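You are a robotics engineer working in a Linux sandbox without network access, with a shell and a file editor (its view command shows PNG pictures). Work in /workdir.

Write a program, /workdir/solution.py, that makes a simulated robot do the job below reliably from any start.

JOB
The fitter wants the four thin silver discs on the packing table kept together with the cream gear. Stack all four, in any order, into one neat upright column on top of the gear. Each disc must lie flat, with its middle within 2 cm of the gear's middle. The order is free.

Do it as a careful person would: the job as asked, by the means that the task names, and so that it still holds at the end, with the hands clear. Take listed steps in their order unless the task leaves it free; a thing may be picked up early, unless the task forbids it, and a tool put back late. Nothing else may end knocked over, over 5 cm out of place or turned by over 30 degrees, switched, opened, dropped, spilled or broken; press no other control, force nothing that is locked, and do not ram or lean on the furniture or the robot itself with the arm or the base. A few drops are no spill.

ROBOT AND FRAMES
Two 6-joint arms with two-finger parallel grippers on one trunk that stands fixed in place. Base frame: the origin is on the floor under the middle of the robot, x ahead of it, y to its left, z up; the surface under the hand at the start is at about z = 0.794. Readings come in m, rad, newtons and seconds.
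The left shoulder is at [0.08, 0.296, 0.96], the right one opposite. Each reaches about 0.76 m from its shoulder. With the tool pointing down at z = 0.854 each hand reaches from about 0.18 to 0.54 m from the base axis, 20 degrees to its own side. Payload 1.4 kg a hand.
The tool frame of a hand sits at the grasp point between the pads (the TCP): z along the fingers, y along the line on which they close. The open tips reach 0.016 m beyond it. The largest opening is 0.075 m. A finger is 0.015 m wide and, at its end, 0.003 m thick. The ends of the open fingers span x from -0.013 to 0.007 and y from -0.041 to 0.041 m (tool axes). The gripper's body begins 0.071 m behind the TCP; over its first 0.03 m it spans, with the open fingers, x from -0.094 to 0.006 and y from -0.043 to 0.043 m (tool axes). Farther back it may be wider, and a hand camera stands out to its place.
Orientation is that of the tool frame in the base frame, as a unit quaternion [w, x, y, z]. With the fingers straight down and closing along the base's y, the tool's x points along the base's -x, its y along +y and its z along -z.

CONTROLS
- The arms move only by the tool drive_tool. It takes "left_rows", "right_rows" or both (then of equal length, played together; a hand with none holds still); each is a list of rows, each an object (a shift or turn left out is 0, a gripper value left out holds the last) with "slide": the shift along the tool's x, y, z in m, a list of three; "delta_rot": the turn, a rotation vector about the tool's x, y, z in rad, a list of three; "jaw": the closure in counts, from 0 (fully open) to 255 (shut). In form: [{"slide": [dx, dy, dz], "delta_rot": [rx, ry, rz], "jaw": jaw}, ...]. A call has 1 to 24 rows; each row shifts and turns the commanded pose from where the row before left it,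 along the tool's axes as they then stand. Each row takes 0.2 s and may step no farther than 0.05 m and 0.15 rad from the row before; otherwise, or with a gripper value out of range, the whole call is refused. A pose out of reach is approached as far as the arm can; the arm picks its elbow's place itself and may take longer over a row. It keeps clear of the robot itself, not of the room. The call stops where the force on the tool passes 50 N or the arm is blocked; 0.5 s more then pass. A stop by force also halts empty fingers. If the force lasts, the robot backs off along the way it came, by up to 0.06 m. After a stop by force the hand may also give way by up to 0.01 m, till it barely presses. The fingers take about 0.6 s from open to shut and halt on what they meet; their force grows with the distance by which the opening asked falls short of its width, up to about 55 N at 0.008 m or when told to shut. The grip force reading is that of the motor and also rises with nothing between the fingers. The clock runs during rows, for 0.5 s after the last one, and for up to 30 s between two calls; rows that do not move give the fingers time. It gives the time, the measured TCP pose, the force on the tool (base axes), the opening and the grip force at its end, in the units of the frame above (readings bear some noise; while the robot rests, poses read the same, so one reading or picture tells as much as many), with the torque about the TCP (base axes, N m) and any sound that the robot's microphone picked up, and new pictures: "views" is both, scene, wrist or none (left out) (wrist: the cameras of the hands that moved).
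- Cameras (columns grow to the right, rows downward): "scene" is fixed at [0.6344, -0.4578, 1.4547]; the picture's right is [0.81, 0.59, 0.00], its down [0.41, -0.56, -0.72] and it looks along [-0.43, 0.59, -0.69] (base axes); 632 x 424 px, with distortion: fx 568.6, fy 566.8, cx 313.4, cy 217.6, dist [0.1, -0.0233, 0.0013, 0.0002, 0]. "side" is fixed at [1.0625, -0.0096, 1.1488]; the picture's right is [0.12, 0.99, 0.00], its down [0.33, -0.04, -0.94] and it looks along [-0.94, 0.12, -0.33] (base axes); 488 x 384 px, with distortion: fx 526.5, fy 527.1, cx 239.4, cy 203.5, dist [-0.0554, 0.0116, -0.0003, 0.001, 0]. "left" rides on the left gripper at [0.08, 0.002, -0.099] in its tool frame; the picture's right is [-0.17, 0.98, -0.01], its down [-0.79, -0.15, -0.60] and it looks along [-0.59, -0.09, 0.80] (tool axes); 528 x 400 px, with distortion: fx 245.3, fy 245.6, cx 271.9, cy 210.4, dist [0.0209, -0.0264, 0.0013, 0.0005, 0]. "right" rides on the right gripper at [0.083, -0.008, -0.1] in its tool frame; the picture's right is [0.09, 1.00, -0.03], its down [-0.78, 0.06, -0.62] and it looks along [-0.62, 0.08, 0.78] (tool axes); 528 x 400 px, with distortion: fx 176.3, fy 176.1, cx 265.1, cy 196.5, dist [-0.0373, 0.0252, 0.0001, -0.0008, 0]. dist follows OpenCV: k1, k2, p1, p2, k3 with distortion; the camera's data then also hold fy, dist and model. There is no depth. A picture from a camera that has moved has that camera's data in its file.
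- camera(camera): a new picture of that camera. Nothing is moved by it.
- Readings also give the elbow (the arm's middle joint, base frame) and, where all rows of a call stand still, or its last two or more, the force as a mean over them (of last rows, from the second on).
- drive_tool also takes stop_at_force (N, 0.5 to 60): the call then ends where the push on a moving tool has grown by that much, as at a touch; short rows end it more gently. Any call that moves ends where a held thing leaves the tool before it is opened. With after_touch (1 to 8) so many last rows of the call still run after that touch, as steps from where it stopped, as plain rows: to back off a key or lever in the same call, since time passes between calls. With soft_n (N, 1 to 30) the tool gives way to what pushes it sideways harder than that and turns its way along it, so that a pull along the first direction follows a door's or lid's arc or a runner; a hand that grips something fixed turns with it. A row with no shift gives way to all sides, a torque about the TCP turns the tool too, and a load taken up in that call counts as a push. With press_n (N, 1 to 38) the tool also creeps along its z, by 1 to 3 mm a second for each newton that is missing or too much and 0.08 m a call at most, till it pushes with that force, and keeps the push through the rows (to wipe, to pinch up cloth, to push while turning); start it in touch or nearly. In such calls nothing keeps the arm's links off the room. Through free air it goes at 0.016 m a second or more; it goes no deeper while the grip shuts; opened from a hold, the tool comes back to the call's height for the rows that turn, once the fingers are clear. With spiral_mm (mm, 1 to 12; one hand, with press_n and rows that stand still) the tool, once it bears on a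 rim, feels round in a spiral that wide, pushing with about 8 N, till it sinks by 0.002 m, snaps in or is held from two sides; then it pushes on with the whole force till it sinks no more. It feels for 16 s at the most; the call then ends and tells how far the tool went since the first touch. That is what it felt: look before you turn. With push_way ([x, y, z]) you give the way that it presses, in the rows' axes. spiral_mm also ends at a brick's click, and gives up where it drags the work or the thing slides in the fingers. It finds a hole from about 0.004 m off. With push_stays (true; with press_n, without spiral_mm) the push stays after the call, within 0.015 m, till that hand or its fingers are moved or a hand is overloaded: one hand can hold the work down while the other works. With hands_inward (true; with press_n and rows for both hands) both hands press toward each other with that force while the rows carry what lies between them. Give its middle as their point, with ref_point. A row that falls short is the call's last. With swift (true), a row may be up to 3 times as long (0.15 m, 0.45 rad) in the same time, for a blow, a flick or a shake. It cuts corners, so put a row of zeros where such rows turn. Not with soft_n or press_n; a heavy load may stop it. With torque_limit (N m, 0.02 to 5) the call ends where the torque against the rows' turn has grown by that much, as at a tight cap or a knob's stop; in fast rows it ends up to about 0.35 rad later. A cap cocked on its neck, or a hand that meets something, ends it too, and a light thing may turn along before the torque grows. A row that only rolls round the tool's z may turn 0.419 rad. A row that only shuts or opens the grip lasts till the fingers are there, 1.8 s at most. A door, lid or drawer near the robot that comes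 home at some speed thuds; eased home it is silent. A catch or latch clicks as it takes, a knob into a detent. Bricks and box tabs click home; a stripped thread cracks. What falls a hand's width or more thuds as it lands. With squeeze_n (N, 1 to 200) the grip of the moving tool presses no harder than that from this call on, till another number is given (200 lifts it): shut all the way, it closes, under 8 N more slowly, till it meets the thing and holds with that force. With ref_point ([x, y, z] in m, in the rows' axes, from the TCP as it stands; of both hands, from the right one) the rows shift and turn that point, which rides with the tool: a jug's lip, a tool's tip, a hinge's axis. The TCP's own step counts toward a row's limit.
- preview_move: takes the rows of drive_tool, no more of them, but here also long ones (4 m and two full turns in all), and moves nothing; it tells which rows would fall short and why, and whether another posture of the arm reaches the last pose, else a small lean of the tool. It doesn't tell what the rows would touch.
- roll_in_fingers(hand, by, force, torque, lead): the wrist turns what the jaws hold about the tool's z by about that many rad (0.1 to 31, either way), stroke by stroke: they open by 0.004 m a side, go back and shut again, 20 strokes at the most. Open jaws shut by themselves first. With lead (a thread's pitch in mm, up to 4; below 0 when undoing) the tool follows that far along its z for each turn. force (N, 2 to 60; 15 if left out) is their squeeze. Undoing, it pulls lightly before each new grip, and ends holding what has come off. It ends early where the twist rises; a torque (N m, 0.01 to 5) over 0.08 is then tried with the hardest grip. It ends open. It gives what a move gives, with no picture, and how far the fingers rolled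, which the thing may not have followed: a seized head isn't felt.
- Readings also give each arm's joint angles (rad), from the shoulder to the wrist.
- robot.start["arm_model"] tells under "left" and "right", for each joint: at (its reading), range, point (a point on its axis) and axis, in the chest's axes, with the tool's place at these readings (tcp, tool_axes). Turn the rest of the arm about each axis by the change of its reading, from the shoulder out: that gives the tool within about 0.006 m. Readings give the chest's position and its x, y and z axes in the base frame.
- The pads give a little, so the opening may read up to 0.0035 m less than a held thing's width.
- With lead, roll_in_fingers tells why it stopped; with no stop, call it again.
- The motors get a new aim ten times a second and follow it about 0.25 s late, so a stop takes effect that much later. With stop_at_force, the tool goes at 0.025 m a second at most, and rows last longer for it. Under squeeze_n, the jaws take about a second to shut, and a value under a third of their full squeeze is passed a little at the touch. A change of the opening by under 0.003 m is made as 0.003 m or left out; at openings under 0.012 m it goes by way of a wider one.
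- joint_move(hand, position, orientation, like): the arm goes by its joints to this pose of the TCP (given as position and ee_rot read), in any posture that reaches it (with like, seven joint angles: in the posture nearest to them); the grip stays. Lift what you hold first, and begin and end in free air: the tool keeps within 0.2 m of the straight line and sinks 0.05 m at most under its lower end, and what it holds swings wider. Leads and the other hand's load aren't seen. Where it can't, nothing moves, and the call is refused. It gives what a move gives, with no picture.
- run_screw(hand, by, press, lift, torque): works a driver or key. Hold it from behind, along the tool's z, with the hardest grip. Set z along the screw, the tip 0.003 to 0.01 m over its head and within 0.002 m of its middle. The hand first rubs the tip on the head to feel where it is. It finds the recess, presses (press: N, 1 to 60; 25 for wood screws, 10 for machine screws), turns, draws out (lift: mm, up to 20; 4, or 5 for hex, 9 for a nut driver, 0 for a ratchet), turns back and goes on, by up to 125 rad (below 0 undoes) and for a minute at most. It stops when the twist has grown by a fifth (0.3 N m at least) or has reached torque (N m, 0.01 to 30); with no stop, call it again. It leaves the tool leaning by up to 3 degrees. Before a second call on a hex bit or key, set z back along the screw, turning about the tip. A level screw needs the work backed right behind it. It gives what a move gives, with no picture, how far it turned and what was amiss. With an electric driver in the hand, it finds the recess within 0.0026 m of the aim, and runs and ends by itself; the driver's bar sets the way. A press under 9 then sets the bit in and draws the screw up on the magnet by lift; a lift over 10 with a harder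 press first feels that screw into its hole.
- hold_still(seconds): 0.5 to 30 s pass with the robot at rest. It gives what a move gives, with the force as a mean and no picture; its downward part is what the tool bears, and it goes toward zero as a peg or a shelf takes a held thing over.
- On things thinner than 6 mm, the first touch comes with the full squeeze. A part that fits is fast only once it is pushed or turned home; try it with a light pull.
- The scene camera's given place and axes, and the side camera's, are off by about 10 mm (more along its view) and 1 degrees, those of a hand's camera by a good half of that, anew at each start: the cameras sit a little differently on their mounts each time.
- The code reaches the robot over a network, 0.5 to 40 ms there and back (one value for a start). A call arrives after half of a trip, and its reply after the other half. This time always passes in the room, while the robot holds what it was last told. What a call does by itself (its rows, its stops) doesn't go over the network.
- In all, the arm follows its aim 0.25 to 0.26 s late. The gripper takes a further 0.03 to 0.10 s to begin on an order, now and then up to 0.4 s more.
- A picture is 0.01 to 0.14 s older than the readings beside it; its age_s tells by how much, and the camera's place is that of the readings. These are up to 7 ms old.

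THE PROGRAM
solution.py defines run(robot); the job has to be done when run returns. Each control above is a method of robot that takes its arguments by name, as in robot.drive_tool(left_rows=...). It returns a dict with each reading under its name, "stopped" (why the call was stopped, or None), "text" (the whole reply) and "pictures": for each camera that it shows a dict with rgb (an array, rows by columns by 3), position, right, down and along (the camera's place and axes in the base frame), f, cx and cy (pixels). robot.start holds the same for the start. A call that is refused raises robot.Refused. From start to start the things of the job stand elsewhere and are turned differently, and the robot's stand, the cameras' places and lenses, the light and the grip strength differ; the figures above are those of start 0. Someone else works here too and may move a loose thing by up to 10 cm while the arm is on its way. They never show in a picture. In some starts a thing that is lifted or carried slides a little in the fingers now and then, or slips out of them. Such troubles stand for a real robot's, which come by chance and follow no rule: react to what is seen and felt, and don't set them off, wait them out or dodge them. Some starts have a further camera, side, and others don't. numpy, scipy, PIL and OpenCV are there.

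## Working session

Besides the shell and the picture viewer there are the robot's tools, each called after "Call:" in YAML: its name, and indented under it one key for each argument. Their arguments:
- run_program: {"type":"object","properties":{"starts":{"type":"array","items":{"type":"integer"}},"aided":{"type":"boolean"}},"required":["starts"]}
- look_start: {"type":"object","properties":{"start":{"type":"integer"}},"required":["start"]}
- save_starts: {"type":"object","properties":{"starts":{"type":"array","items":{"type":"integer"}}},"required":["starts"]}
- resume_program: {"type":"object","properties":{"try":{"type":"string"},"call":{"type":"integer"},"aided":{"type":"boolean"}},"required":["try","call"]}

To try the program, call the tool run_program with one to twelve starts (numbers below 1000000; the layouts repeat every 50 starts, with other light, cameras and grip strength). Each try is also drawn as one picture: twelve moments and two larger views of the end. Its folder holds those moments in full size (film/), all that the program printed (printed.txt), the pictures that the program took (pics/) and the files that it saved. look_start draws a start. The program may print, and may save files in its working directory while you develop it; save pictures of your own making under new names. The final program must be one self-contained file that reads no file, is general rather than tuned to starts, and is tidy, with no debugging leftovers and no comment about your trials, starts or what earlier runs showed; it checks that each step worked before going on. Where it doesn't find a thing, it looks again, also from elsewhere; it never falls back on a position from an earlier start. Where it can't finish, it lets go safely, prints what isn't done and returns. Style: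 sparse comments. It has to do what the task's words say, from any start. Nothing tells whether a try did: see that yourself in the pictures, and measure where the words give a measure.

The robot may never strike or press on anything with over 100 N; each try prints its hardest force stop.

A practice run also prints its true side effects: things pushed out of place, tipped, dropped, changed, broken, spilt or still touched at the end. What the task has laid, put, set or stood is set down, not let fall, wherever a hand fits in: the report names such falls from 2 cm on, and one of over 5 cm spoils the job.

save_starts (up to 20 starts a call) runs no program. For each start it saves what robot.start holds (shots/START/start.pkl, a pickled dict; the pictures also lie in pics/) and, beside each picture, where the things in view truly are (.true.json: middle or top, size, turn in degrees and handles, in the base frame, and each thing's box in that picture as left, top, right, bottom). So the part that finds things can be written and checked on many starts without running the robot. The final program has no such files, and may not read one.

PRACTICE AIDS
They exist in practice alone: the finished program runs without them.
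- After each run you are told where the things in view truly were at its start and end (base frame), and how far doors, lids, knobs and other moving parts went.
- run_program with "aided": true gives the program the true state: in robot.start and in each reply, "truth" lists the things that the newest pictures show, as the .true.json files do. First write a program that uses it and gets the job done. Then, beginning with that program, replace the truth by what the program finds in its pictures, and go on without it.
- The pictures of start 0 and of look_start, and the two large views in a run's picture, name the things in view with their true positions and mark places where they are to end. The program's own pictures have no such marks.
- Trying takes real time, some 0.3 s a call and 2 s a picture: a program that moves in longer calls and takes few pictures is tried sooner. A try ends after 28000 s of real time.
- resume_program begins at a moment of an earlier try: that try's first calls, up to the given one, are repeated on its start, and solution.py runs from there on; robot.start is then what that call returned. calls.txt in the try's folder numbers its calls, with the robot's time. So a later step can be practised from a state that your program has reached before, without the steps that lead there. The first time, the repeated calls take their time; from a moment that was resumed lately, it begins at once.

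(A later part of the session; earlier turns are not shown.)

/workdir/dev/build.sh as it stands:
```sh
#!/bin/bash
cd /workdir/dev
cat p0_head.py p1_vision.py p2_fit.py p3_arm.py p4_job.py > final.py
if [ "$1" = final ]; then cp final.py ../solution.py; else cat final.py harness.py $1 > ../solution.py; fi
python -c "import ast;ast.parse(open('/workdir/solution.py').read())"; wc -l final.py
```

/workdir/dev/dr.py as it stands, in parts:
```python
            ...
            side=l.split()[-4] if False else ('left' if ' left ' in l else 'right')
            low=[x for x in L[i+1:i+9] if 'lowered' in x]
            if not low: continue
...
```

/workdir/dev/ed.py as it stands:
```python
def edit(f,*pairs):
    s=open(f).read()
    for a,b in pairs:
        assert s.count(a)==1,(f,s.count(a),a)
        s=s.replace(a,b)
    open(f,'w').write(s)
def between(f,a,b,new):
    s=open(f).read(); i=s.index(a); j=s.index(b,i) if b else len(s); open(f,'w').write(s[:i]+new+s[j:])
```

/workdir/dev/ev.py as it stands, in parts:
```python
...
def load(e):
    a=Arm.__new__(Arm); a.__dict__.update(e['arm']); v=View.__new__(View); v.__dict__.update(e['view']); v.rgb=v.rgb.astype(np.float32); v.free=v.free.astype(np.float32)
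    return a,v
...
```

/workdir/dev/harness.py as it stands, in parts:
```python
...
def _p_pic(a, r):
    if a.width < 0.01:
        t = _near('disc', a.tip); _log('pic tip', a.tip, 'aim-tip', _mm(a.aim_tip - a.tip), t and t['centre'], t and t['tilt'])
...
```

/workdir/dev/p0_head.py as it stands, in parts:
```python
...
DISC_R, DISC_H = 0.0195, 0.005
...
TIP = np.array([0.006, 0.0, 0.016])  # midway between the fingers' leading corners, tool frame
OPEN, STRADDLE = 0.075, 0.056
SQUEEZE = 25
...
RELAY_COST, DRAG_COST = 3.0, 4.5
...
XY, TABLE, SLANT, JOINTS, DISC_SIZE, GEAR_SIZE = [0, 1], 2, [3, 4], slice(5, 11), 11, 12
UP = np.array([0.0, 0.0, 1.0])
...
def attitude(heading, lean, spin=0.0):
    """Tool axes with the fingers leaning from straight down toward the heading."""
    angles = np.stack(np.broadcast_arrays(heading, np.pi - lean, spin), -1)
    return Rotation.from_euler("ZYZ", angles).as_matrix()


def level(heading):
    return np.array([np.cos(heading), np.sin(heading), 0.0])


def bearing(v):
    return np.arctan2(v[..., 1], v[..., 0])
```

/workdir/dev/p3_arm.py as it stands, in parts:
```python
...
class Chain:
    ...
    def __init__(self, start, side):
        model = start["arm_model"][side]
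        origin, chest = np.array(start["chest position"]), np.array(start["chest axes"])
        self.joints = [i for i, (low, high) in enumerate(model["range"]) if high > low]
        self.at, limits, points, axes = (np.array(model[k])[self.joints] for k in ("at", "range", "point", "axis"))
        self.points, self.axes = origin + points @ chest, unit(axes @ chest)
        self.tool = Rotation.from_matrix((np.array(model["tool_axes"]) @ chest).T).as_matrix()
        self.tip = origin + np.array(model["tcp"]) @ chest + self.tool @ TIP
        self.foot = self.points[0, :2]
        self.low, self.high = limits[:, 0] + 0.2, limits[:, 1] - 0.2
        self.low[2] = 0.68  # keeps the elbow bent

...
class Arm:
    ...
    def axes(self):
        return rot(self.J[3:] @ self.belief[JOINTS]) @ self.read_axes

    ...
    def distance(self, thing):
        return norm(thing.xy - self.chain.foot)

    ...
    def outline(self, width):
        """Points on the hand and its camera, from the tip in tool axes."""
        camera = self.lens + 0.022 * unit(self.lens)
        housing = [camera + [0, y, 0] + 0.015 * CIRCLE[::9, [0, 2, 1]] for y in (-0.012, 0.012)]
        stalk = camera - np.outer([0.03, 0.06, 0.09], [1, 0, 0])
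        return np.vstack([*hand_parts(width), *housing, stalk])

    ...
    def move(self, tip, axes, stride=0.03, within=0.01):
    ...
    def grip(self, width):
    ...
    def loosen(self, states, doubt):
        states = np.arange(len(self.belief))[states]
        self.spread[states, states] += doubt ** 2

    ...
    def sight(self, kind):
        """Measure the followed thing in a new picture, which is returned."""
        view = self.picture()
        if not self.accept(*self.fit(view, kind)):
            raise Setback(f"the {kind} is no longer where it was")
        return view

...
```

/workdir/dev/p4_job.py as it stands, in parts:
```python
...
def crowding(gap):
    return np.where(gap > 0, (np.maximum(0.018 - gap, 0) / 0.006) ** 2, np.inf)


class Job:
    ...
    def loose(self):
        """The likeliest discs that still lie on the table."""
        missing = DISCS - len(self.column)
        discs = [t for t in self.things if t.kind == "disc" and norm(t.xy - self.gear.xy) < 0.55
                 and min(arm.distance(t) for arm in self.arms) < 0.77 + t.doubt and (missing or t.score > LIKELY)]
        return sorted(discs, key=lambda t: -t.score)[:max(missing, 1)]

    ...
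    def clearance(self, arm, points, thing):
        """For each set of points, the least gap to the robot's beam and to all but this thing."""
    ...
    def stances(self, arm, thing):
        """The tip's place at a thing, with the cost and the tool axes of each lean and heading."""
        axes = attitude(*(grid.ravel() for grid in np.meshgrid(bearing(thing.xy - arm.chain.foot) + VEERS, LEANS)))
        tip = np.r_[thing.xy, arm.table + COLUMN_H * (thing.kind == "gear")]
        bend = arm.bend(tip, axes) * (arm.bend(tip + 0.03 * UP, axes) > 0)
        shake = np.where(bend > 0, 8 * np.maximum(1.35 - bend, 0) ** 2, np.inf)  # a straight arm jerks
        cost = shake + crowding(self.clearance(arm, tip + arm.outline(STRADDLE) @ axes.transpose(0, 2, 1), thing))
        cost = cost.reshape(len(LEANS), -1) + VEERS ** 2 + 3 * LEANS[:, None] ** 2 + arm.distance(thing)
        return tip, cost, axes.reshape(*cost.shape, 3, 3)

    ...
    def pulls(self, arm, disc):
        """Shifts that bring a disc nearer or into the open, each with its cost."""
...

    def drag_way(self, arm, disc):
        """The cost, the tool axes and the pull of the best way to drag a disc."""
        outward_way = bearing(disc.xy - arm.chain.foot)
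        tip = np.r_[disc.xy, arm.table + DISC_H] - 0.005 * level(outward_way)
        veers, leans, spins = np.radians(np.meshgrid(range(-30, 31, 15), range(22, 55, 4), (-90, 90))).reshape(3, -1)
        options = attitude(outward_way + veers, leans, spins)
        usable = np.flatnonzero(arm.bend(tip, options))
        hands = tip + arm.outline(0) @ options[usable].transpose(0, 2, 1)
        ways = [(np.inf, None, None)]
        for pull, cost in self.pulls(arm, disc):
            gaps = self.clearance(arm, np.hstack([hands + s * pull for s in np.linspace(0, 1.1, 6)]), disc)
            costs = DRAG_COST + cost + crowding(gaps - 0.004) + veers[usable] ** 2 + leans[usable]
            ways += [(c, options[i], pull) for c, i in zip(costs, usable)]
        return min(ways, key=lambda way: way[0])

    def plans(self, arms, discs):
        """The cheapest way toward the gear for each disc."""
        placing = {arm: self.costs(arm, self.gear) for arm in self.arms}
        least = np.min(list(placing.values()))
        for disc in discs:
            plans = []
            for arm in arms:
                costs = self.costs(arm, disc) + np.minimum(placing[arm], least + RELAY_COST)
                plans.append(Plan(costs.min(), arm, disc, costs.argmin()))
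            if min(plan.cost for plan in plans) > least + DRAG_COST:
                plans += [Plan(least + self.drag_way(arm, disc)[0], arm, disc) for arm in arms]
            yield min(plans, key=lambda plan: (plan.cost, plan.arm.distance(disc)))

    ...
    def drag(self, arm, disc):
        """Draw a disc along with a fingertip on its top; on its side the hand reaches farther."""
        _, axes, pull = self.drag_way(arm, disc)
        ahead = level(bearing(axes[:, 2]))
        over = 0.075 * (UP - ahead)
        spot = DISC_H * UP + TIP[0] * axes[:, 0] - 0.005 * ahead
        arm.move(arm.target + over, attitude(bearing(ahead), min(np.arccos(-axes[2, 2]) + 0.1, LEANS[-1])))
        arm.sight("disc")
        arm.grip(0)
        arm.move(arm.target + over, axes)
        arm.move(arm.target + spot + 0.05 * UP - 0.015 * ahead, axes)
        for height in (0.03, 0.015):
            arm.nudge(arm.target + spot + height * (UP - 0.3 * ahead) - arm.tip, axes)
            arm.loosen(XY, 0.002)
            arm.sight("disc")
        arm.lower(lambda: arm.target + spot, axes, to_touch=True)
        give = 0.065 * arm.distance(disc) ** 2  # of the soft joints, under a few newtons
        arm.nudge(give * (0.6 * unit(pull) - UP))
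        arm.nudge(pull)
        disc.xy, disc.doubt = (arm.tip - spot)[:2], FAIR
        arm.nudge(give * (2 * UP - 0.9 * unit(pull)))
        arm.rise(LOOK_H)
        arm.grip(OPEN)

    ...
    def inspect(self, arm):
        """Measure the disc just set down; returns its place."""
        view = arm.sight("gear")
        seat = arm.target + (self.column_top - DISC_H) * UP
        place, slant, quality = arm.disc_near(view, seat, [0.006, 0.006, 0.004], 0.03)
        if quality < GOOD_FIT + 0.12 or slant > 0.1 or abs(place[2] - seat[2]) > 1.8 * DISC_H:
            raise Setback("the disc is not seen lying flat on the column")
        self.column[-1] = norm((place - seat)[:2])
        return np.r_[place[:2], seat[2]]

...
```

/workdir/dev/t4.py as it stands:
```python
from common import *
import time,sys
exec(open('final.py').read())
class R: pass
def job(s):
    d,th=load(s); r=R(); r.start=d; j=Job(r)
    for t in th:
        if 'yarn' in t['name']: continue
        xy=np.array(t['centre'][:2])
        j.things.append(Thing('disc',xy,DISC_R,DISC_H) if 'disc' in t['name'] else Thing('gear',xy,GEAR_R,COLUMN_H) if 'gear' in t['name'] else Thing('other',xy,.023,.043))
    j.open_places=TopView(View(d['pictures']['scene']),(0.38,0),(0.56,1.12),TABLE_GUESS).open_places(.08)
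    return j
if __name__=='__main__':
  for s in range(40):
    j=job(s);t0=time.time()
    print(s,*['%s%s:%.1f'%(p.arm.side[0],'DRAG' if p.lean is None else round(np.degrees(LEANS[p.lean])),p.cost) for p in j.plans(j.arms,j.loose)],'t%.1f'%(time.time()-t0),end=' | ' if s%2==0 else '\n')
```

```bash
cd /workdir/dev && mkdir -p v16 && cp p?_*.py harness.py v16/ && python - <<'E'
from ed import *
edit('p0_head.py',("OPEN, STRADDLE = 0.075, 0.056","OPEN, STRADDLE, AJAR = 0.075, 0.056, 0.025"))
edit('p3_arm.py',("self.low[2] = 0.68","self.low[2] = 0.45"))
between('p4_job.py','    def drag_way(','    def plans(','''    def drag_way(self, arm, disc):
        """The best way to drag a disc: its cost, the tool axes, the tip's place from the disc, the pull."""
        outward_way = bearing(disc.xy - arm.chain.foot)
        veers, leans, spins = np.radians(np.meshgrid(range(-30, 31, 15), range(24, 69, 4), (-90, 90))).reshape(3, -1)
        options = attitude(outward_way + veers, leans, spins)
        lower_finger = -TIP[0] * options[..., 0] - (AJAR / 2 + 0.002) * options[..., 1] * np.sign(options[:, 2:, 1])
        short = np.interp(arm.distance(disc), [0.73, 0.77], [0.005, 0.015])
        spots = DISC_H * UP - short * level(outward_way) - lower_finger
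        tips = np.r_[disc.xy, arm.table] + spots
        bend = arm.bend(tips, options)
        strain = veers ** 2 + leans + 3 * np.maximum(0.9 - bend, 0) ** 2
        usable = np.flatnonzero(bend)
        hands = tips[usable, None] + arm.outline(AJAR) @ options[usable].transpose(0, 2, 1)
        ways = [(np.inf, None, None, None)]
        for pull, cost in self.pulls(arm, disc):
            gaps = self.clearance(arm, np.hstack([hands + s * pull for s in np.linspace(0, 1.1, 6)]), disc)
            costs = DRAG_COST + cost + crowding(gaps - 0.004) + strain[usable]
            ways += [(c, options[i], spots[i], pull) for c, i in zip(costs, usable)]
        return min(ways, key=lambda way: way[0])

''')
between('p4_job.py','        _, axes, pull = self.drag_way','        for height in (0.03, 0.015)','''        _, axes, spot, pull = self.drag_way(arm, disc)
        ahead = level(bearing(axes[:, 2]))
        arm.grip(AJAR)
        arm.move(arm.target + spot + 0.08 * UP - 0.05 * ahead, axes)
        arm.loosen(XY, 0.004)
        arm.sight("disc")
        arm.move(arm.target + spot + 0.05 * UP - 0.015 * ahead, axes)
''')
edit('p4_job.py',("< 0.77 + t.doubt","< 0.79 + t.doubt"),
('''        seat = arm.target + (self.column_top - DISC_H) * UP
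''','''        view.free *= cv2.erode(view.rgb.min(2), np.ones((5, 5))) < 243  # no rim shows white on white
        seat = arm.target + (self.column_top - DISC_H) * UP
'''))
edit('harness.py',("if a.width < 0.01:","if a.width < 0.03:"))
E
./build.sh && python t4.py && python - <<'E'
import pickle,numpy as np,cv2
s,c=pickle.load(open('/workdir/runs/016_start18/log.pkl','rb'))
for k in (205,210):
    im=c[k][2]['pictures']['left']['rgb']; e=cv2.erode(im.min(2),np.ones((5,5))); print(np.percentile(e[100:300,150:400],[30,50,70,90]))
E
```

```text
1137 final.py
0 l16:1.3 l16:1.4 l16:1.4 l32:3.2 t0.4 | 1 l32:3.1 l32:3.2 l32:3.3 rDRAG:7.1 t0.5
2 l32:3.0 r16:1.2 lDRAG:6.0 r16:1.4 t0.6 | 3 r36:3.5 r36:3.6 r40:4.2 r40:4.3 t0.4
4 l24:2.1 r28:2.7 l24:2.2 r44:5.1 t0.4 | 5 r12:1.2 r12:1.1 r44:5.5 r36:4.0 t0.7
6 r24:2.1 r12:1.0 r28:2.6 r24:2.3 t0.4 | 7 l36:3.6 r16:1.4 l36:3.6 r16:1.5 t0.4
8 r24:2.1 r24:2.3 rDRAG:6.4 r40:4.5 t0.4 | 9 l28:2.5 l36:4.2 l40:4.3 l32:3.4 t0.4
10 r20:1.9 r16:1.4 r36:4.0 r16:1.7 t0.4 | 11 l20:1.5 l28:2.7 l36:3.6 l36:3.7 t0.4
12 r20:1.8 r16:1.4 r28:2.7 r28:2.5 t0.3 | 13 l12:1.1 l12:1.2 l12:1.2 r36:3.6 t0.4
14 l12:1.0 l36:3.8 l28:2.7 l36:3.5 t0.4 | 15 l28:2.5 r12:4.9 l28:2.6 l40:4.6 t0.4
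16 l28:2.6 l28:2.8 l28:2.8 r32:3.5 t0.4 | 17 l20:1.8 r20:1.9 l24:2.3 r20:2.0 t0.4
18 r16:1.3 r16:1.2 lDRAG:5.9 r24:2.5 t0.6 | 19 r12:1.3 r12:1.2 r32:3.5 r12:1.3 t0.4
20 r12:1.3 r12:1.1 l32:3.2 r32:3.2 t0.4 | 21 l12:1.0 r16:1.3 l20:1.8 r16:1.3 t0.4
22 r16:1.6 r16:1.5 rDRAG:6.4 r20:1.7 t0.5 | 23 l16:1.5 r12:1.1 l20:2.0 r28:2.8 t0.4
24 l12:1.0 l16:1.4 l12:1.2 l40:4.2 t0.4 | 25 l12:1.1 r12:1.1 l12:1.1 r32:3.2 t0.4
26 l20:1.8 l20:1.7 l28:2.6 l36:3.6 t0.4 | 27 r16:1.6 r16:1.5 l32:3.3 r36:3.8 t0.4
28 r12:1.1 r12:1.0 r40:4.3 r40:4.7 t0.4 | 29 l16:1.4 r16:1.4 l16:1.5 r20:1.7 t0.4
30 r24:2.1 r12:0.9 r24:2.0 r12:0.9 t0.4 | 31 r40:4.6 r12:1.1 r36:3.6 rDRAG:5.6 t0.6
32 r12:1.2 r12:1.2 r36:3.9 r16:1.5 t0.4 | 33 l12:1.0 r20:1.5 l20:2.0 r20:1.6 t0.4
34 l12:1.1 r12:1.0 l12:1.1 r12:1.1 t0.4 | 35 l36:4.1 l36:4.1 l36:4.2 r40:4.9 t0.4
36 l12:1.0 l12:1.1 l12:1.0 lDRAG:5.6 t0.6 | 37 l32:2.9 r20:1.6 l32:3.0 r20:1.8 t0.4
38 l16:1.3 r12:1.1 l36:3.6 r28:2.5 t0.4 | 39 r12:0.9 r12:0.9 r12:1.1 r12:0.9 t0.4
[ 30. 193. 250. 251.]
[ 32. 229. 249. 251.]
```

```bash
cd /workdir/dev && python - <<'E'
from ed import *
edit('p4_job.py',('''        bend = arm.bend(tip, axes) * (arm.bend(tip + 0.03 * UP, axes) > 0)
        shake = np.where(bend > 0, 8''','''        bend = arm.bend(tip, axes) * (arm.bend(tip + 0.03 * UP, axes) > 0.68)
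        shake = np.where(bend > 0.68, 8'''))
E
./build.sh && python t4.py | head -3
```

```text
1137 final.py
0 l16:1.3 l16:1.4 l16:1.4 l32:3.2 t0.4 | 1 l32:3.1 l32:3.2 l32:3.3 rDRAG:7.1 t0.5
2 l32:3.0 r16:1.2 lDRAG:6.0 r16:1.4 t0.6 | 3 r36:3.5 r36:3.6 r40:4.2 r40:4.3 t0.4
4 l24:2.1 r28:2.7 l24:2.2 r44:5.1 t0.4 | 5 r12:1.2 r12:1.1 r44:5.5 r36:4.0 t0.8
```

Call:
run_program:
  starts: [8,1,2,18,22,31,36,58,14,16,17,19]
  aided: true

```text
start 8: the program ran to its end; ended at 228 s after 211 calls; force stops 0; side effects: none; picture: runs/017_start8/film.png
truly, at the start (base frame, m): tension disc middle [0.5, -0.283, 0.79], turned 64.0 degrees; nylon change gear middle [0.54, -0.471, 0.799], turned 12.0 degrees; tension disc middle [0.486, -0.613, 0.79], turned 12.0 degrees; tension disc middle [0.744, -0.422, 0.79], turned 154.0 degrees; tension disc middle [0.645, -0.478, 0.79], turned -46.0 degrees
truly, at the end (base frame, m): tension disc middle [0.54, -0.472, 0.812], turned 42.0 degrees; nylon change gear middle [0.54, -0.472, 0.799], turned 12.0 degrees; tension disc middle [0.538, -0.472, 0.817], turned 28.0 degrees; tension disc middle [0.541, -0.473, 0.822], turned 146.0 degrees; tension disc middle [0.54, -0.472, 0.827], turned -38.0 degrees
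Done: 4 discs lie on the gear, at most 3 mm off its middle.

start 1: the program ran to its end; ended at 302 s after 257 calls; force stops 0; side effects: none; picture: runs/017_start1/film.png
truly, at the start (base frame, m): tension disc middle [0.441, 0.231, 0.794], turned 128.0 degrees; nylon change gear middle [0.595, 0.136, 0.802], turned 32.0 degrees; tension disc middle [0.51, 0.059, 0.794], turned -30.0 degrees; tension disc middle [0.611, 0.329, 0.794], turned 106.0 degrees; tension disc middle [0.696, -0.003, 0.794], turned 67.0 degrees
truly, at the end (base frame, m): tension disc middle [0.594, 0.136, 0.816], turned 122.0 degrees; nylon change gear middle [0.595, 0.136, 0.802], turned 32.0 degrees; tension disc middle [0.594, 0.137, 0.821], turned -22.0 degrees; tension disc middle [0.597, 0.136, 0.826], turned 86.0 degrees; tension disc middle [0.594, 0.138, 0.831], turned 88.0 degrees
Looking again: the disc is no longer where it was.
Done: 4 discs lie on the gear, at most 1 mm off its middle.

start 2: the program ran to its end; ended at 560 s after 374 calls; force stops 0; side effects: none; picture: runs/017_start2/film.png
truly, at the start (base frame, m): tension disc middle [0.522, 0.163, 0.8], turned 86.0 degrees; nylon change gear middle [0.467, -0.074, 0.809], turned -58.0 degrees; tension disc middle [0.352, -0.308, 0.8], turned -106.0 degrees; tension disc middle [0.697, 0.042, 0.8], turned 159.0 degrees; tension disc middle [0.524, -0.32, 0.8], turned 166.0 degrees; wax ring middle [0.627, -0.102, 0.817], turned -97.0 degrees
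truly, at the end (base frame, m): tension disc middle [0.471, -0.077, 0.832], turned 61.0 degrees; nylon change gear middle [0.467, -0.074, 0.809], turned -58.0 degrees; tension disc middle [0.465, -0.074, 0.822], turned -74.0 degrees; tension disc middle [0.793, 0.02, 0.8], turned 156.0 degrees; tension disc middle [0.465, -0.075, 0.827], turned -160.0 degrees
Looking again: the disc is no longer where it was.
Looking again: no hand can get at a disc.
Looking again: the disc is not where it was thought to be.
Looking again: no hand can get at a disc.
Looking again: the disc is not where it was thought to be.
Looking again: the disc is not where it was thought to be.
Looking again: no hand can get at a disc.
Looking again: no hand can get at a disc.
Looking again: the disc is not where it was thought to be.
Looking again: the disc is not where it was thought to be.
Looking again: no hand can get at a disc.
Looking again: the disc is not where it was thought to be.
Looking again: no hand can get at a disc.
Looking again: the disc is not where it was thought to be.
Looking again: no hand can get at a disc.
Looking again: the disc is not where it was thought to be.
Looking again: no hand can get at a disc.
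Looking again: the disc is not where it was thought to be.
Not done: only 3 of the 4 discs were seen lying flat in the column on the gear.

start 18: the program ran to its end; ended at 295 s after 254 calls; force stops 0; side effects: none; picture: runs/017_start18/film.png
truly, at the start (base frame, m): tension disc middle [0.331, -0.047, 0.793], turned -175.0 degrees; nylon change gear middle [0.464, -0.071, 0.802], turned 118.0 degrees; tension disc middle [0.339, -0.243, 0.793], turned 114.0 degrees; tension disc middle [0.668, 0.026, 0.793], turned -12.0 degrees; tension disc middle [0.596, -0.264, 0.793], turned 10.0 degrees; wax ring middle [0.655, -0.125, 0.799], turned -85.0 degrees
truly, at the end (base frame, m): tension disc middle [0.463, -0.071, 0.82], turned 172.0 degrees; nylon change gear middle [0.464, -0.071, 0.802], turned 118.0 degrees; tension disc middle [0.463, -0.07, 0.815], turned 132.0 degrees; tension disc middle [0.469, -0.078, 0.83], turned -12.0 degrees; tension disc middle [0.465, -0.07, 0.825], turned 29.0 degrees
Looking again: the disc is no longer where it was.
Looking again: stopped in row 3 (left hand): the held thing left the tool; the commanded pose is now the measured one.
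Done: 4 discs lie on the gear, at most 8 mm off its middle.

start 22: the program ran to its end; ended at 254 s after 213 calls; force stops 0; side effects: none; picture: runs/017_start22/film.png
truly, at the start (base frame, m): tension disc middle [0.527, -0.283, 0.786], turned -59.0 degrees; nylon change gear middle [0.514, -0.458, 0.795], turned -14.0 degrees; tension disc middle [0.297, -0.54, 0.786], turned 23.0 degrees; tension disc middle [0.75, -0.481, 0.786], turned -76.0 degrees; tension disc middle [0.458, -0.59, 0.786], turned -100.0 degrees; wax ring middle [0.602, -0.612, 0.792], turned -135.0 degrees
truly, at the end (base frame, m): tension disc middle [0.514, -0.458, 0.813], turned -81.0 degrees; nylon change gear middle [0.514, -0.458, 0.795], turned -14.0 degrees; tension disc middle [0.511, -0.457, 0.808], turned 50.0 degrees; tension disc middle [0.512, -0.458, 0.823], turned -60.0 degrees; tension disc middle [0.512, -0.457, 0.818], turned -82.0 degrees
Looking again: the disc is no longer where it was.
Done: 4 discs lie on the gear, at most 2 mm off its middle.

start 31: the program ran to its end; ended at 258 s after 230 calls; force stops 0; side effects: none; picture: runs/017_start31/film.png
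truly, at the start (base frame, m): tension disc middle [0.647, -0.118, 0.784], turned -74.0 degrees; nylon change gear middle [0.475, -0.315, 0.793], turned -104.0 degrees; tension disc middle [0.433, -0.481, 0.784], turned -180.0 degrees; tension disc middle [0.643, -0.278, 0.784], turned 1.0 degrees; tension disc middle [0.65, -0.548, 0.784], turned 18.0 degrees
truly, at the end (base frame, m): tension disc middle [0.472, -0.314, 0.816], turned -92.0 degrees; nylon change gear middle [0.475, -0.315, 0.793], turned -104.0 degrees; tension disc middle [0.473, -0.313, 0.806], turned -155.0 degrees; tension disc middle [0.478, -0.317, 0.811], turned -2.0 degrees; tension disc middle [0.471, -0.314, 0.821], turned 34.0 degrees
Done: 4 discs lie on the gear, at most 8 mm off its middle.

start 36: the program ran to its end; ended at 222 s after 199 calls; force stops 0; side effects: none; picture: runs/017_start36/film.png
truly, at the start (base frame, m): tension disc middle [0.169, 0.676, 0.79], turned 11.0 degrees; nylon change gear middle [0.34, 0.547, 0.798], turned -140.0 degrees; tension disc middle [0.451, 0.462, 0.79], turned -26.0 degrees; tension disc middle [0.281, 0.634, 0.79], turned 82.0 degrees; tension disc middle [0.63, 0.593, 0.79], turned 9.0 degrees
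truly, at the end (base frame, m): tension disc middle [0.338, 0.547, 0.812], turned -18.0 degrees; nylon change gear middle [0.341, 0.547, 0.798], turned -140.0 degrees; tension disc middle [0.339, 0.546, 0.822], turned -8.0 degrees; tension disc middle [0.338, 0.547, 0.817], turned 68.0 degrees; tension disc middle [0.338, 0.547, 0.827], turned 24.0 degrees; wax ring middle [0.52, 0.663, 0.795], turned 136.0 degrees
Done: 4 discs lie on the gear, at most 3 mm off its middle.

start 58: the program ran to its end; ended at 239 s after 217 calls; force stops 0; side effects: none; picture: runs/017_start58/film.png
truly, at the start (base frame, m): tension disc middle [0.5, -0.283, 0.79], turned 64.0 degrees; nylon change gear middle [0.54, -0.472, 0.799], turned 12.0 degrees; tension disc middle [0.486, -0.613, 0.79], turned 12.0 degrees; tension disc middle [0.744, -0.422, 0.79], turned 154.0 degrees; tension disc middle [0.645, -0.478, 0.79], turned -46.0 degrees
truly, at the end (base frame, m): tension disc middle [0.537, -0.472, 0.817], turned 51.0 degrees; nylon change gear middle [0.54, -0.471, 0.799], turned 12.0 degrees; tension disc middle [0.539, -0.471, 0.822], turned 28.0 degrees; tension disc middle [0.538, -0.471, 0.812], turned -173.0 degrees; tension disc middle [0.538, -0.471, 0.827], turned -39.0 degrees
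Looking again: the disc is no longer where it was.
Done: 4 discs lie on the gear, at most 2 mm off its middle.

start 14: the program ran to its end; ended at 187 s after 175 calls; force stops 0; side effects: none; picture: runs/017_start14/film.png
truly, at the start (base frame, m): tension disc middle [0.255, 0.622, 0.788], turned -100.0 degrees; nylon change gear middle [0.343, 0.584, 0.797], turned 147.0 degrees; tension disc middle [0.643, 0.397, 0.788], turned -18.0 degrees; tension disc middle [0.36, 0.763, 0.788], turned -136.0 degrees; tension disc middle [0.602, 0.509, 0.788], turned 64.0 degrees
truly, at the end (base frame, m): tension disc middle [0.341, 0.583, 0.811], turned -112.0 degrees; nylon change gear middle [0.343, 0.584, 0.797], turned 147.0 degrees; tension disc middle [0.345, 0.589, 0.825], turned 14.0 degrees; tension disc middle [0.344, 0.582, 0.815], turned -148.0 degrees; tension disc middle [0.342, 0.584, 0.82], turned 86.0 degrees
Done: 4 discs lie on the gear, at most 4 mm off its middle.

start 16: the program ran to its end; ended at 212 s after 195 calls; force stops 0; side effects: none; picture: runs/017_start16/film.png
truly, at the start (base frame, m): tension disc middle [0.36, 0.154, 0.798], turned -170.0 degrees; nylon change gear middle [0.524, 0.018, 0.807], turned 144.0 degrees; tension disc middle [0.38, -0.041, 0.798], turned -56.0 degrees; tension disc middle [0.518, 0.14, 0.798], turned -167.0 degrees; tension disc middle [0.608, -0.18, 0.798], turned -73.0 degrees; wax ring middle [0.61, 0.056, 0.803], turned -91.0 degrees
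truly, at the end (base frame, m): tension disc middle [0.521, 0.022, 0.82], turned -172.0 degrees; nylon change gear middle [0.524, 0.018, 0.807], turned 144.0 degrees; tension disc middle [0.522, 0.02, 0.825], turned -39.0 degrees; tension disc middle [0.524, 0.018, 0.83], turned -179.0 degrees; tension disc middle [0.527, 0.022, 0.835], turned -68.0 degrees
Looking again: stopped in row 1 (right hand): the held thing left the tool; the commanded pose is now the measured one.
Done: 4 discs lie on the gear, at most 3 mm off its middle.

start 17: the program ran to its end; ended at 195 s after 178 calls; force stops 0; side effects: none; picture: runs/017_start17/film.png
truly, at the start (base frame, m): tension disc middle [0.409, 0.157, 0.801], turned -107.0 degrees; nylon change gear middle [0.462, 0.001, 0.809], turned -138.0 degrees; tension disc middle [0.36, -0.023, 0.801], turned -168.0 degrees; tension disc middle [0.583, 0.207, 0.801], turned 1.0 degrees; tension disc middle [0.508, -0.178, 0.801], turned -76.0 degrees; wax ring middle [0.569, 0.031, 0.817], turned 95.0 degrees
truly, at the end (base frame, m): tension disc middle [0.461, 0.002, 0.828], turned -119.0 degrees; nylon change gear middle [0.462, 0.001, 0.809], turned -138.0 degrees; tension disc middle [0.461, 0.0, 0.823], turned -170.0 degrees; tension disc middle [0.462, 0.003, 0.838], turned -25.0 degrees; tension disc middle [0.462, 0.002, 0.833], turned -53.0 degrees
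Done: 4 discs lie on the gear, at most 2 mm off its middle.

start 19: the program ran to its end; ended at 184 s after 173 calls; force stops 0; side effects: none; picture: runs/017_start19/film.png
truly, at the start (base frame, m): tension disc middle [0.495, -0.41, 0.79], turned 143.0 degrees; nylon change gear middle [0.363, -0.641, 0.798], turned -171.0 degrees; tension disc middle [0.188, -0.667, 0.79], turned 9.0 degrees; tension disc middle [0.574, -0.567, 0.79], turned -179.0 degrees; tension disc middle [0.172, -0.743, 0.79], turned -49.0 degrees; wax ring middle [0.446, -0.678, 0.808], turned 41.0 degrees
truly, at the end (base frame, m): tension disc middle [0.363, -0.643, 0.817], turned 117.0 degrees; nylon change gear middle [0.363, -0.641, 0.798], turned -171.0 degrees; tension disc middle [0.363, -0.644, 0.812], turned 30.0 degrees; tension disc middle [0.362, -0.643, 0.827], turned 160.0 degrees; tension disc middle [0.363, -0.64, 0.822], turned -14.0 degrees; wax ring middle [0.446, -0.678, 0.808], turned 41.0 degrees
Done: 4 discs lie on the gear, at most 3 mm off its middle.
```

```bash
cd /workdir/dev; sed -i 's/L\[i+1:i+9\]/L[i+1:i+10]/' dr.py; python dr.py ../runs/017_start{8,1,2,18,22,31,36,58}; for s in 22 2 58; do echo == $s; grep -E -A9 "\]  drag" ../runs/017_start$s/dev.txt | cut -c1-190; done
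```

```text
7_start8 right 25 reach 0.710 lean 46 f [-2.9, 1.4, 3.8] | tip 0 dz 0.1 disc 3 fz 5 | tip 103 dz -0.3 disc 99 fz 4 | tip 118 dz -0.4 disc 117 fz -1 final disc 120
7_start1 right 26 reach 0.702 lean 51 f [-7.1, -3.1, 4.8] | tip 3 dz -0.7 disc 4 fz 4 | tip 110 dz -1.5 disc 106 fz 2 | tip 120 dz -0.1 disc 118 fz -2 final disc 118
7_start1 right 60 reach 0.593 lean 26 f [-1.2, 0.1, 5.0] | tip 7 dz -0.3 disc 8 fz 9 | tip 33 dz -0.5 disc 31 fz 6 | tip 63 dz 0.3 disc 63 fz 1 final disc 64
7_start2 left 180 reach 0.773 lean 73 f [-7.7, 2.3, 4.6] | tip 9 dz 4.5 disc 0 fz 1 | tip 123 dz 4.5 disc 0 fz 4 | tip 120 dz -2.4 disc 0 fz -4 final disc 0
7_start2 left 208 reach 0.778 lean 72 f [-7.8, 4.0, 4.5] | tip 8 dz 6.0 disc 0 fz 6 | tip 124 dz 8.4 disc 0 fz 4 | tip 120 dz -3.9 disc 0 fz -3 final disc 0
7_start2 left 233 reach 0.782 lean 72 f [-7.6, 2.8, 4.8] | tip 11 dz 1.0 disc 1 fz 2 | tip 124 dz 2.2 disc 1 fz 3 | tip 118 dz -0.2 disc 1 fz -2 final disc 1
7_start2 left 286 reach 0.784 lean 73 f [-6.5, 2.7, 4.3] | tip 10 dz 2.3 disc 1 fz 3 | tip 124 dz 2.9 disc 1 fz 4 | tip 118 dz -1.2 disc 1 fz -3 final disc 1
_start18 left 42 reach 0.664 lean 48 f [-11.6, 4.2, 5.5] | tip 5 dz -0.4 disc 7 fz 4 | tip 105 dz -2.1 disc 103 fz 4 | tip 120 dz -0.0 disc 119 fz -2 final disc 119
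_start22 right 38 reach 0.743 lean 61 f [-5.1, 1.3, 3.2] | tip 4 dz -1.6 disc 4 fz 5 | tip 123 dz -3.4 disc 116 fz 3 | tip 120 dz -0.1 disc 122 fz -4 final disc 122
_start31 right 150 reach 0.648 lean 37 f [-5.9, 2.9, 5.0] | tip 8 dz -0.0 disc 10 fz 6 | tip 57 dz -4.4 disc 10 fz 2 | tip 77 dz -4.2 disc 10 fz -3 final disc 10
_start31 right 177 reach 0.646 lean 38 f [-3.5, 2.1, 4.4] | tip 7 dz -0.4 disc 8 fz 5 | tip 55 dz -4.9 disc 13 fz 2 | tip 73 dz -4.3 disc 13 fz -2 final disc 13
_start36 left 147 reach 0.650 lean 38 f [-4.4, -2.0, 4.2] | tip 7 dz -0.3 disc 9 fz 6 | tip 61 dz -0.3 disc 58 fz 4 | tip 79 dz 0.6 disc 79 fz -1 final disc 82
_start58 right 25 reach 0.703 lean 49 f [-8.7, 2.1, 3.1] | tip 4 dz 0.4 disc 6 fz 3 | tip 102 dz -0.2 disc 98 fz 5 | tip 112 dz 0.0 disc 112 fz -2 final disc 114
== 22
[  5   10.9]  drag  right disc(0.730,-0.488 s0.59 d0.01) 
[  6   15.9]    grip 0.025 -> 0.0246 tip-tgt [-116.3    5.7  140.2]
[  8   20.4]    pic tip [ 0.6862 -0.4835  0.9043] aim-tip [  0.2   2.1 -10.1] [0.75, -0.481, 0.786] 0
[  8   20.4]    sight right disc True q0.85 tgt [ 0.742  -0.4865  0.8014] sd [2.7 2.4 3.8] h 102.9 tgt-true [-8.  -5.5 17.4] rot [ 0.   3.7 -0.6] sc [0.001 0.045] lens 2 
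[ 11   23.4]    pic tip [ 0.7338 -0.4894  0.843 ] aim-tip [ 3.1  1.6 -2.1] [0.755, -0.544, 0.786] 0
[ 11   23.4]    sight right disc False q0.24 tgt [ 0.7428 -0.4867  0.8024] sd [3.9 3.3 4.5] h 40.6 tgt-true [-12.2  57.3  18.4] rot [ 0.   3.7 -0.6] sc [0.001 0.045] lens 2 
[ 11   23.4]    SETBACK the disc is no longer where it was
[ 11   23.4]  recover  
[ 13   25.7]    grip 0.056 -> 0.0556 tip-tgt [-7.8 -3.  41.8]
[ 16   29.1]    grip 0.075 -> 0.0745 tip-tgt [-7.2 -2.7 77. ]
--
[ 19   36.3]  drag  right disc(0.751,-0.553 s0.53 d0.01) 
[ 20   40.5]    grip 0.025 -> 0.0267 tip-tgt [-127.2   97.5  129.4]
[ 23   45.9]    pic tip [ 0.7045 -0.5408  0.8985] aim-tip [-0.7 -0.5 -8.9] [0.755, -0.544, 0.786] 0
[ 23   45.9]    sight right disc True q0.90 tgt [ 0.7443 -0.5516  0.8029] sd [3.  2.1 3.3] h 95.5 tgt-true [-10.7  -7.6  18.9] rot [ 1.2  3.5 -1.3] sc [-0.     0.047] lens 2 
[ 26   49.0]    pic tip [ 0.7341 -0.5543  0.847 ] aim-tip [ 1.4 -0.6 -5.6] [0.755, -0.544, 0.786] 0
[ 26   49.0]    sight right disc True q0.86 tgt [ 0.7467 -0.5501  0.8027] sd [2.1 1.1 2.1] h 44.3 tgt-true [-8.3 -6.1 18.7] rot [ 1.7  3.4 -1. ] sc [0.    0.049] lens 2 
[ 28   50.8]    pic tip [ 0.7427 -0.5558  0.836 ] aim-tip [ 0.6  0.5 -6.9] [0.755, -0.544, 0.786] 0
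[ 28   50.8]    sight right disc True q0.92 tgt [ 0.7474 -0.5486  0.8026] sd [1.9 0.9 1.8] h 33.4 tgt-true [-7.6 -4.6 18.6] rot [ 1.7  3.2 -0.9] sc [0.001 0.049] lens 2 
[ 38   58.5]    lowered {'to_touch': True} True tip-goal [ 5.8 -2.3 -0.9] h 16.1 elbow 0.81 
[ 44   70.5]    grip 0.075 -> 0.0748 tip-tgt [-174.5   97.8  155. ]
== 2
[  7   14.2]  drag  left disc(0.700,0.033 s0.67 d0.01) 
[  8   19.0]    grip 0.025 -> 0.0239 tip-tgt [-86.2  72.8 133.4]
[ 10   23.4]    pic tip [0.6631 0.0565 0.9023] aim-tip [-1.1 -2.3 -8.2] [0.697, 0.042, 0.8] 0
[ 10   23.4]    sight left disc True q0.92 tgt [0.6973 0.0325 0.8087] sd [2.3 2.6 3.9] h 93.5 tgt-true [ 0.3 -9.5 10.7] rot [ 0.3  1.1 -0.3] sc [0.001 0.   ] lens 1 
[ 13   26.4]    pic tip [0.6946 0.0403 0.8518] aim-tip [ 0.8 -2.4 -5.4] [0.777, 0.027, 0.8] 0
[ 13   26.4]    sight left disc False q0.03 tgt [0.6977 0.0323 0.809 ] sd [3.4 3.4 4.4] h 42.7 tgt-true [-79.3   5.3  11. ] rot [ 0.3  1.1 -0.2] sc [0.001 0.   ] lens 1 
[ 13   26.4]    SETBACK the disc is no longer where it was
[ 13   26.4]  recover  
[ 15   29.0]    grip 0.056 -> 0.0561 tip-tgt [-3.   8.5 42.6]
[ 17   32.2]    grip 0.075 -> 0.075 tip-tgt [ 0.   7.2 75.2]
--
[161  203.9]  drag  left disc(0.778,0.017 s0.53 d0.01) 
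[162  208.5]    grip 0.025 -> 0.0239 tip-tgt [-142.4   63.7  141.4]
[164  213.1]    pic tip [0.7156 0.023  0.9037] aim-tip [ 3.  -3.1 -1.8] [0.777, 0.027, 0.8] 0
[164  213.1]    sight left disc True q0.77 tgt [0.7711 0.0194 0.8095] sd [2.4 2.  2.1] h 94.2 tgt-true [-5.9 -7.6 11.5] rot [ 0.9  2.9 -0.2] sc [0.016 0.06 ] lens 5 
[167  216.3]    pic tip [0.7523 0.0196 0.8547] aim-tip [ 0.5  1.8 -5.7] [0.777, 0.027, 0.8] 0
[167  216.3]    sight left disc True q0.87 tgt [0.7715 0.0225 0.8104] sd [1.8 1.  1.1] h 44.2 tgt-true [-5.5 -4.5 12.4] rot [0.8 2.7 0.1] sc [0.015 0.058] lens 5 
[169  218.1]    pic tip [0.7597 0.0221 0.8476] aim-tip [-1.4  1.6 -9.4] [0.777, 0.027, 0.8] 0
[169  218.1]    sight left disc True q0.87 tgt [0.7712 0.0227 0.8106] sd [1.6 0.8 0.9] h 37.0 tgt-true [-5.8 -4.3 12.6] rot [0.7 2.6 0.1] sc [0.015 0.058] lens 5 
[180  226.2]    lowered {'to_touch': True} True tip-goal [ 4.8 -2.3 -0.6] h 17.8 elbow 0.87 
[186  240.0]    grip 0.075 -> 0.075 tip-tgt [-265.2   59.2  156.8]
--
[188  245.3]  drag  left disc(0.783,0.015 s0.51 d0.01) 
[189  249.9]    grip 0.025 -> 0.0239 tip-tgt [-210.6   83.6  145.2]
[191  254.7]    pic tip [0.7358 0.0543 0.9011] aim-tip [ 2.  -2.1 -3.2] [0.782, 0.025, 0.8] 0
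[191  254.7]    sight left disc True q0.88 tgt [0.7828 0.0165 0.8085] sd [2.  2.3 2.3] h 92.6 tgt-true [ 0.8 -8.5 10.5] rot [0.3 2.  0.2] sc [0.015 0.058] lens 5 
[194  257.9]    pic tip [0.7673 0.0282 0.8525] aim-tip [-0.3 -2.6 -6.2] [0.782, 0.025, 0.8] 0
[194  257.9]    sight left disc True q0.79 tgt [0.7779 0.0158 0.8095] sd [0.9 1.7 1.4] h 43.0 tgt-true [-4.1 -9.2 11.5] rot [0.3 2.8 0. ] sc [0.013 0.057] lens 5 
[196  259.5]    pic tip [0.7684 0.0252 0.8397] aim-tip [-0.5 -2.3 -2.9] [0.782, 0.025, 0.8] 0
[196  259.5]    sight left disc True q0.84 tgt [0.7783 0.015  0.8101] sd [0.9 1.7 1.3] h 29.5 tgt-true [ -3.7 -10.   12.1] rot [0.1 2.8 0. ] sc [0.012 0.057] lens 5 
[208  268.6]    lowered {'to_touch': True} True tip-goal [ 4.7 -2.1  0.3] h 18.7 elbow 0.74 
[214  281.7]    grip 0.075 -> 0.075 tip-tgt [-230.9  130.4  156.2]
--
[216  287.0]  drag  left disc(0.791,0.016 s0.60 d0.01) 
[217  291.7]    grip 0.025 -> 0.0239 tip-tgt [-212.4   77.6  138.5]
[219  296.6]    pic tip [0.7416 0.0518 0.8996] aim-tip [ 2.9  0.8 -2.8] [0.787, 0.023, 0.8] 0
[219  296.6]    sight left disc True q0.92 tgt [0.7869 0.0149 0.8087] sd [1.9 2.4 2.3] h 90.8 tgt-true [-0.1 -8.1 10.7] rot [ 0.   2.3 -0.1] sc [0.011 0.057] lens 5 
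[222  299.7]    pic tip [0.7743 0.027  0.8578] aim-tip [-1.2 -1.2 -8.9] [0.787, 0.023, 0.8] 0
[222  299.7]    sight left disc True q0.82 tgt [0.7829 0.0129 0.8098] sd [0.9 1.6 1.4] h 48.0 tgt-true [ -4.1 -10.1  11.8] rot [ 0.3  2.9 -0.5] sc [0.009 0.056] lens 5 
[224  301.5]    pic tip [0.7716 0.0231 0.8384] aim-tip [ 0.3 -1.7 -4.1] [0.787, 0.023, 0.8] 0
[224  301.5]    sight left disc True q0.80 tgt [0.7835 0.0129 0.8104] sd [1.  1.8 1.3] h 28.0 tgt-true [ -3.5 -10.1  12.4] rot [ 0.1  2.9 -0.4] sc [0.009 0.056] lens 5 
[233  308.1]    lowered {'to_touch': True} True tip-goal [ 5.  -2.1  3.7] h 22.2 elbow 0.64 
[239  320.8]    grip 0.075 -> 0.075 tip-tgt [-232.6  132.2  157.2]
--
[269  372.7]  drag  left disc(0.783,0.014 s0.57 d0.01) 
[270  377.3]    grip 0.025 -> 0.0239 tip-tgt [-143.7   56.8  139.1]
[272  381.9]    pic tip [0.7358 0.0494 0.9075] aim-tip [ 1.9  0.2 -2. ] [0.79, 0.022, 0.8] 0
[272  381.9]    sight left disc True q0.89 tgt [0.7886 0.0143 0.81  ] sd [2.1 2.5 2.5] h 97.5 tgt-true [-1.4 -7.7 12. ] rot [ 0.1  2.5 -0. ] sc [0.008 0.056] lens 5 
[275  385.0]    pic tip [0.7755 0.0279 0.8583] aim-tip [-2.2 -2.3 -6.6] [0.79, 0.022, 0.8] 0
[275  385.0]    sight left disc True q0.81 tgt [0.7848 0.0127 0.8103] sd [1.  1.7 1.4] h 48.0 tgt-true [-5.2 -9.3 12.3] rot [ 0.4  3.2 -0.4] sc [0.006 0.055] lens 5 
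[277  386.8]    pic tip [0.7757 0.0218 0.8441] aim-tip [-2.7 -1.6 -7. ] [0.79, 0.022, 0.8] 0
[277  386.8]    sight left disc True q0.82 tgt [0.7853 0.0122 0.8106] sd [0.8 1.6 1.3] h 33.5 tgt-true [-4.7 -9.8 12.6] rot [ 0.4  3.3 -0.4] sc [0.006 0.055] lens 5 
[286  393.4]    lowered {'to_touch': True} True tip-goal [ 3.3 -1.4  3.5] h 22.0 elbow 0.64 
[292  405.8]    grip 0.075 -> 0.075 tip-tgt [-228.4  125.8  152.5]
== 58
[  5   10.3]  drag  right disc(0.730,-0.420 s0.62 d0.01) 
[  6   14.2]    grip 0.025 -> 0.0252 tip-tgt [-102.8   16.7  139.2]
[  8   18.7]    pic tip [ 0.6856 -0.419   0.9014] aim-tip [ 0.2  0.7 -8.4] [0.744, -0.422, 0.79] 0
[  8   18.7]    sight right disc True q0.97 tgt [ 0.7383 -0.4274  0.7995] sd [2.6 2.7 3.5] h 101.9 tgt-true [-5.7 -5.4 11.5] rot [-1.9  2.2 -1. ] sc [0.004 0.04 ] lens 2 
[ 11   21.6]    pic tip [ 0.7321 -0.4327  0.8448] aim-tip [ 2.1 -1.1 -5.5] [0.744, -0.422, 0.79] 0
[ 11   21.6]    sight right disc True q0.98 tgt [ 0.7406 -0.43    0.7974] sd [1.5 1.3 2.2] h 47.4 tgt-true [-3.4 -8.   9.4] rot [-2.2  2.5 -1.8] sc [0.008 0.048] lens 2 
[ 13   23.5]    pic tip [ 0.7417 -0.437   0.8277] aim-tip [ 0.8 -0.2 -5.7] [0.744, -0.422, 0.79] 0
[ 13   23.5]    sight right disc True q0.99 tgt [ 0.7411 -0.4299  0.7971] sd [1.3 1.1 1.9] h 30.6 tgt-true [-2.9 -7.9  9.1] rot [-2.1  2.6 -1.8] sc [0.009 0.049] lens 2 
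[ 25   32.3]    lowered {'to_touch': True} True tip-goal [ 8.5 -0.9 -3. ] h 12.1 elbow 0.83 
[ 31   43.5]    grip 0.075 -> 0.0748 tip-tgt [-170.9   25.2  154. ]
```

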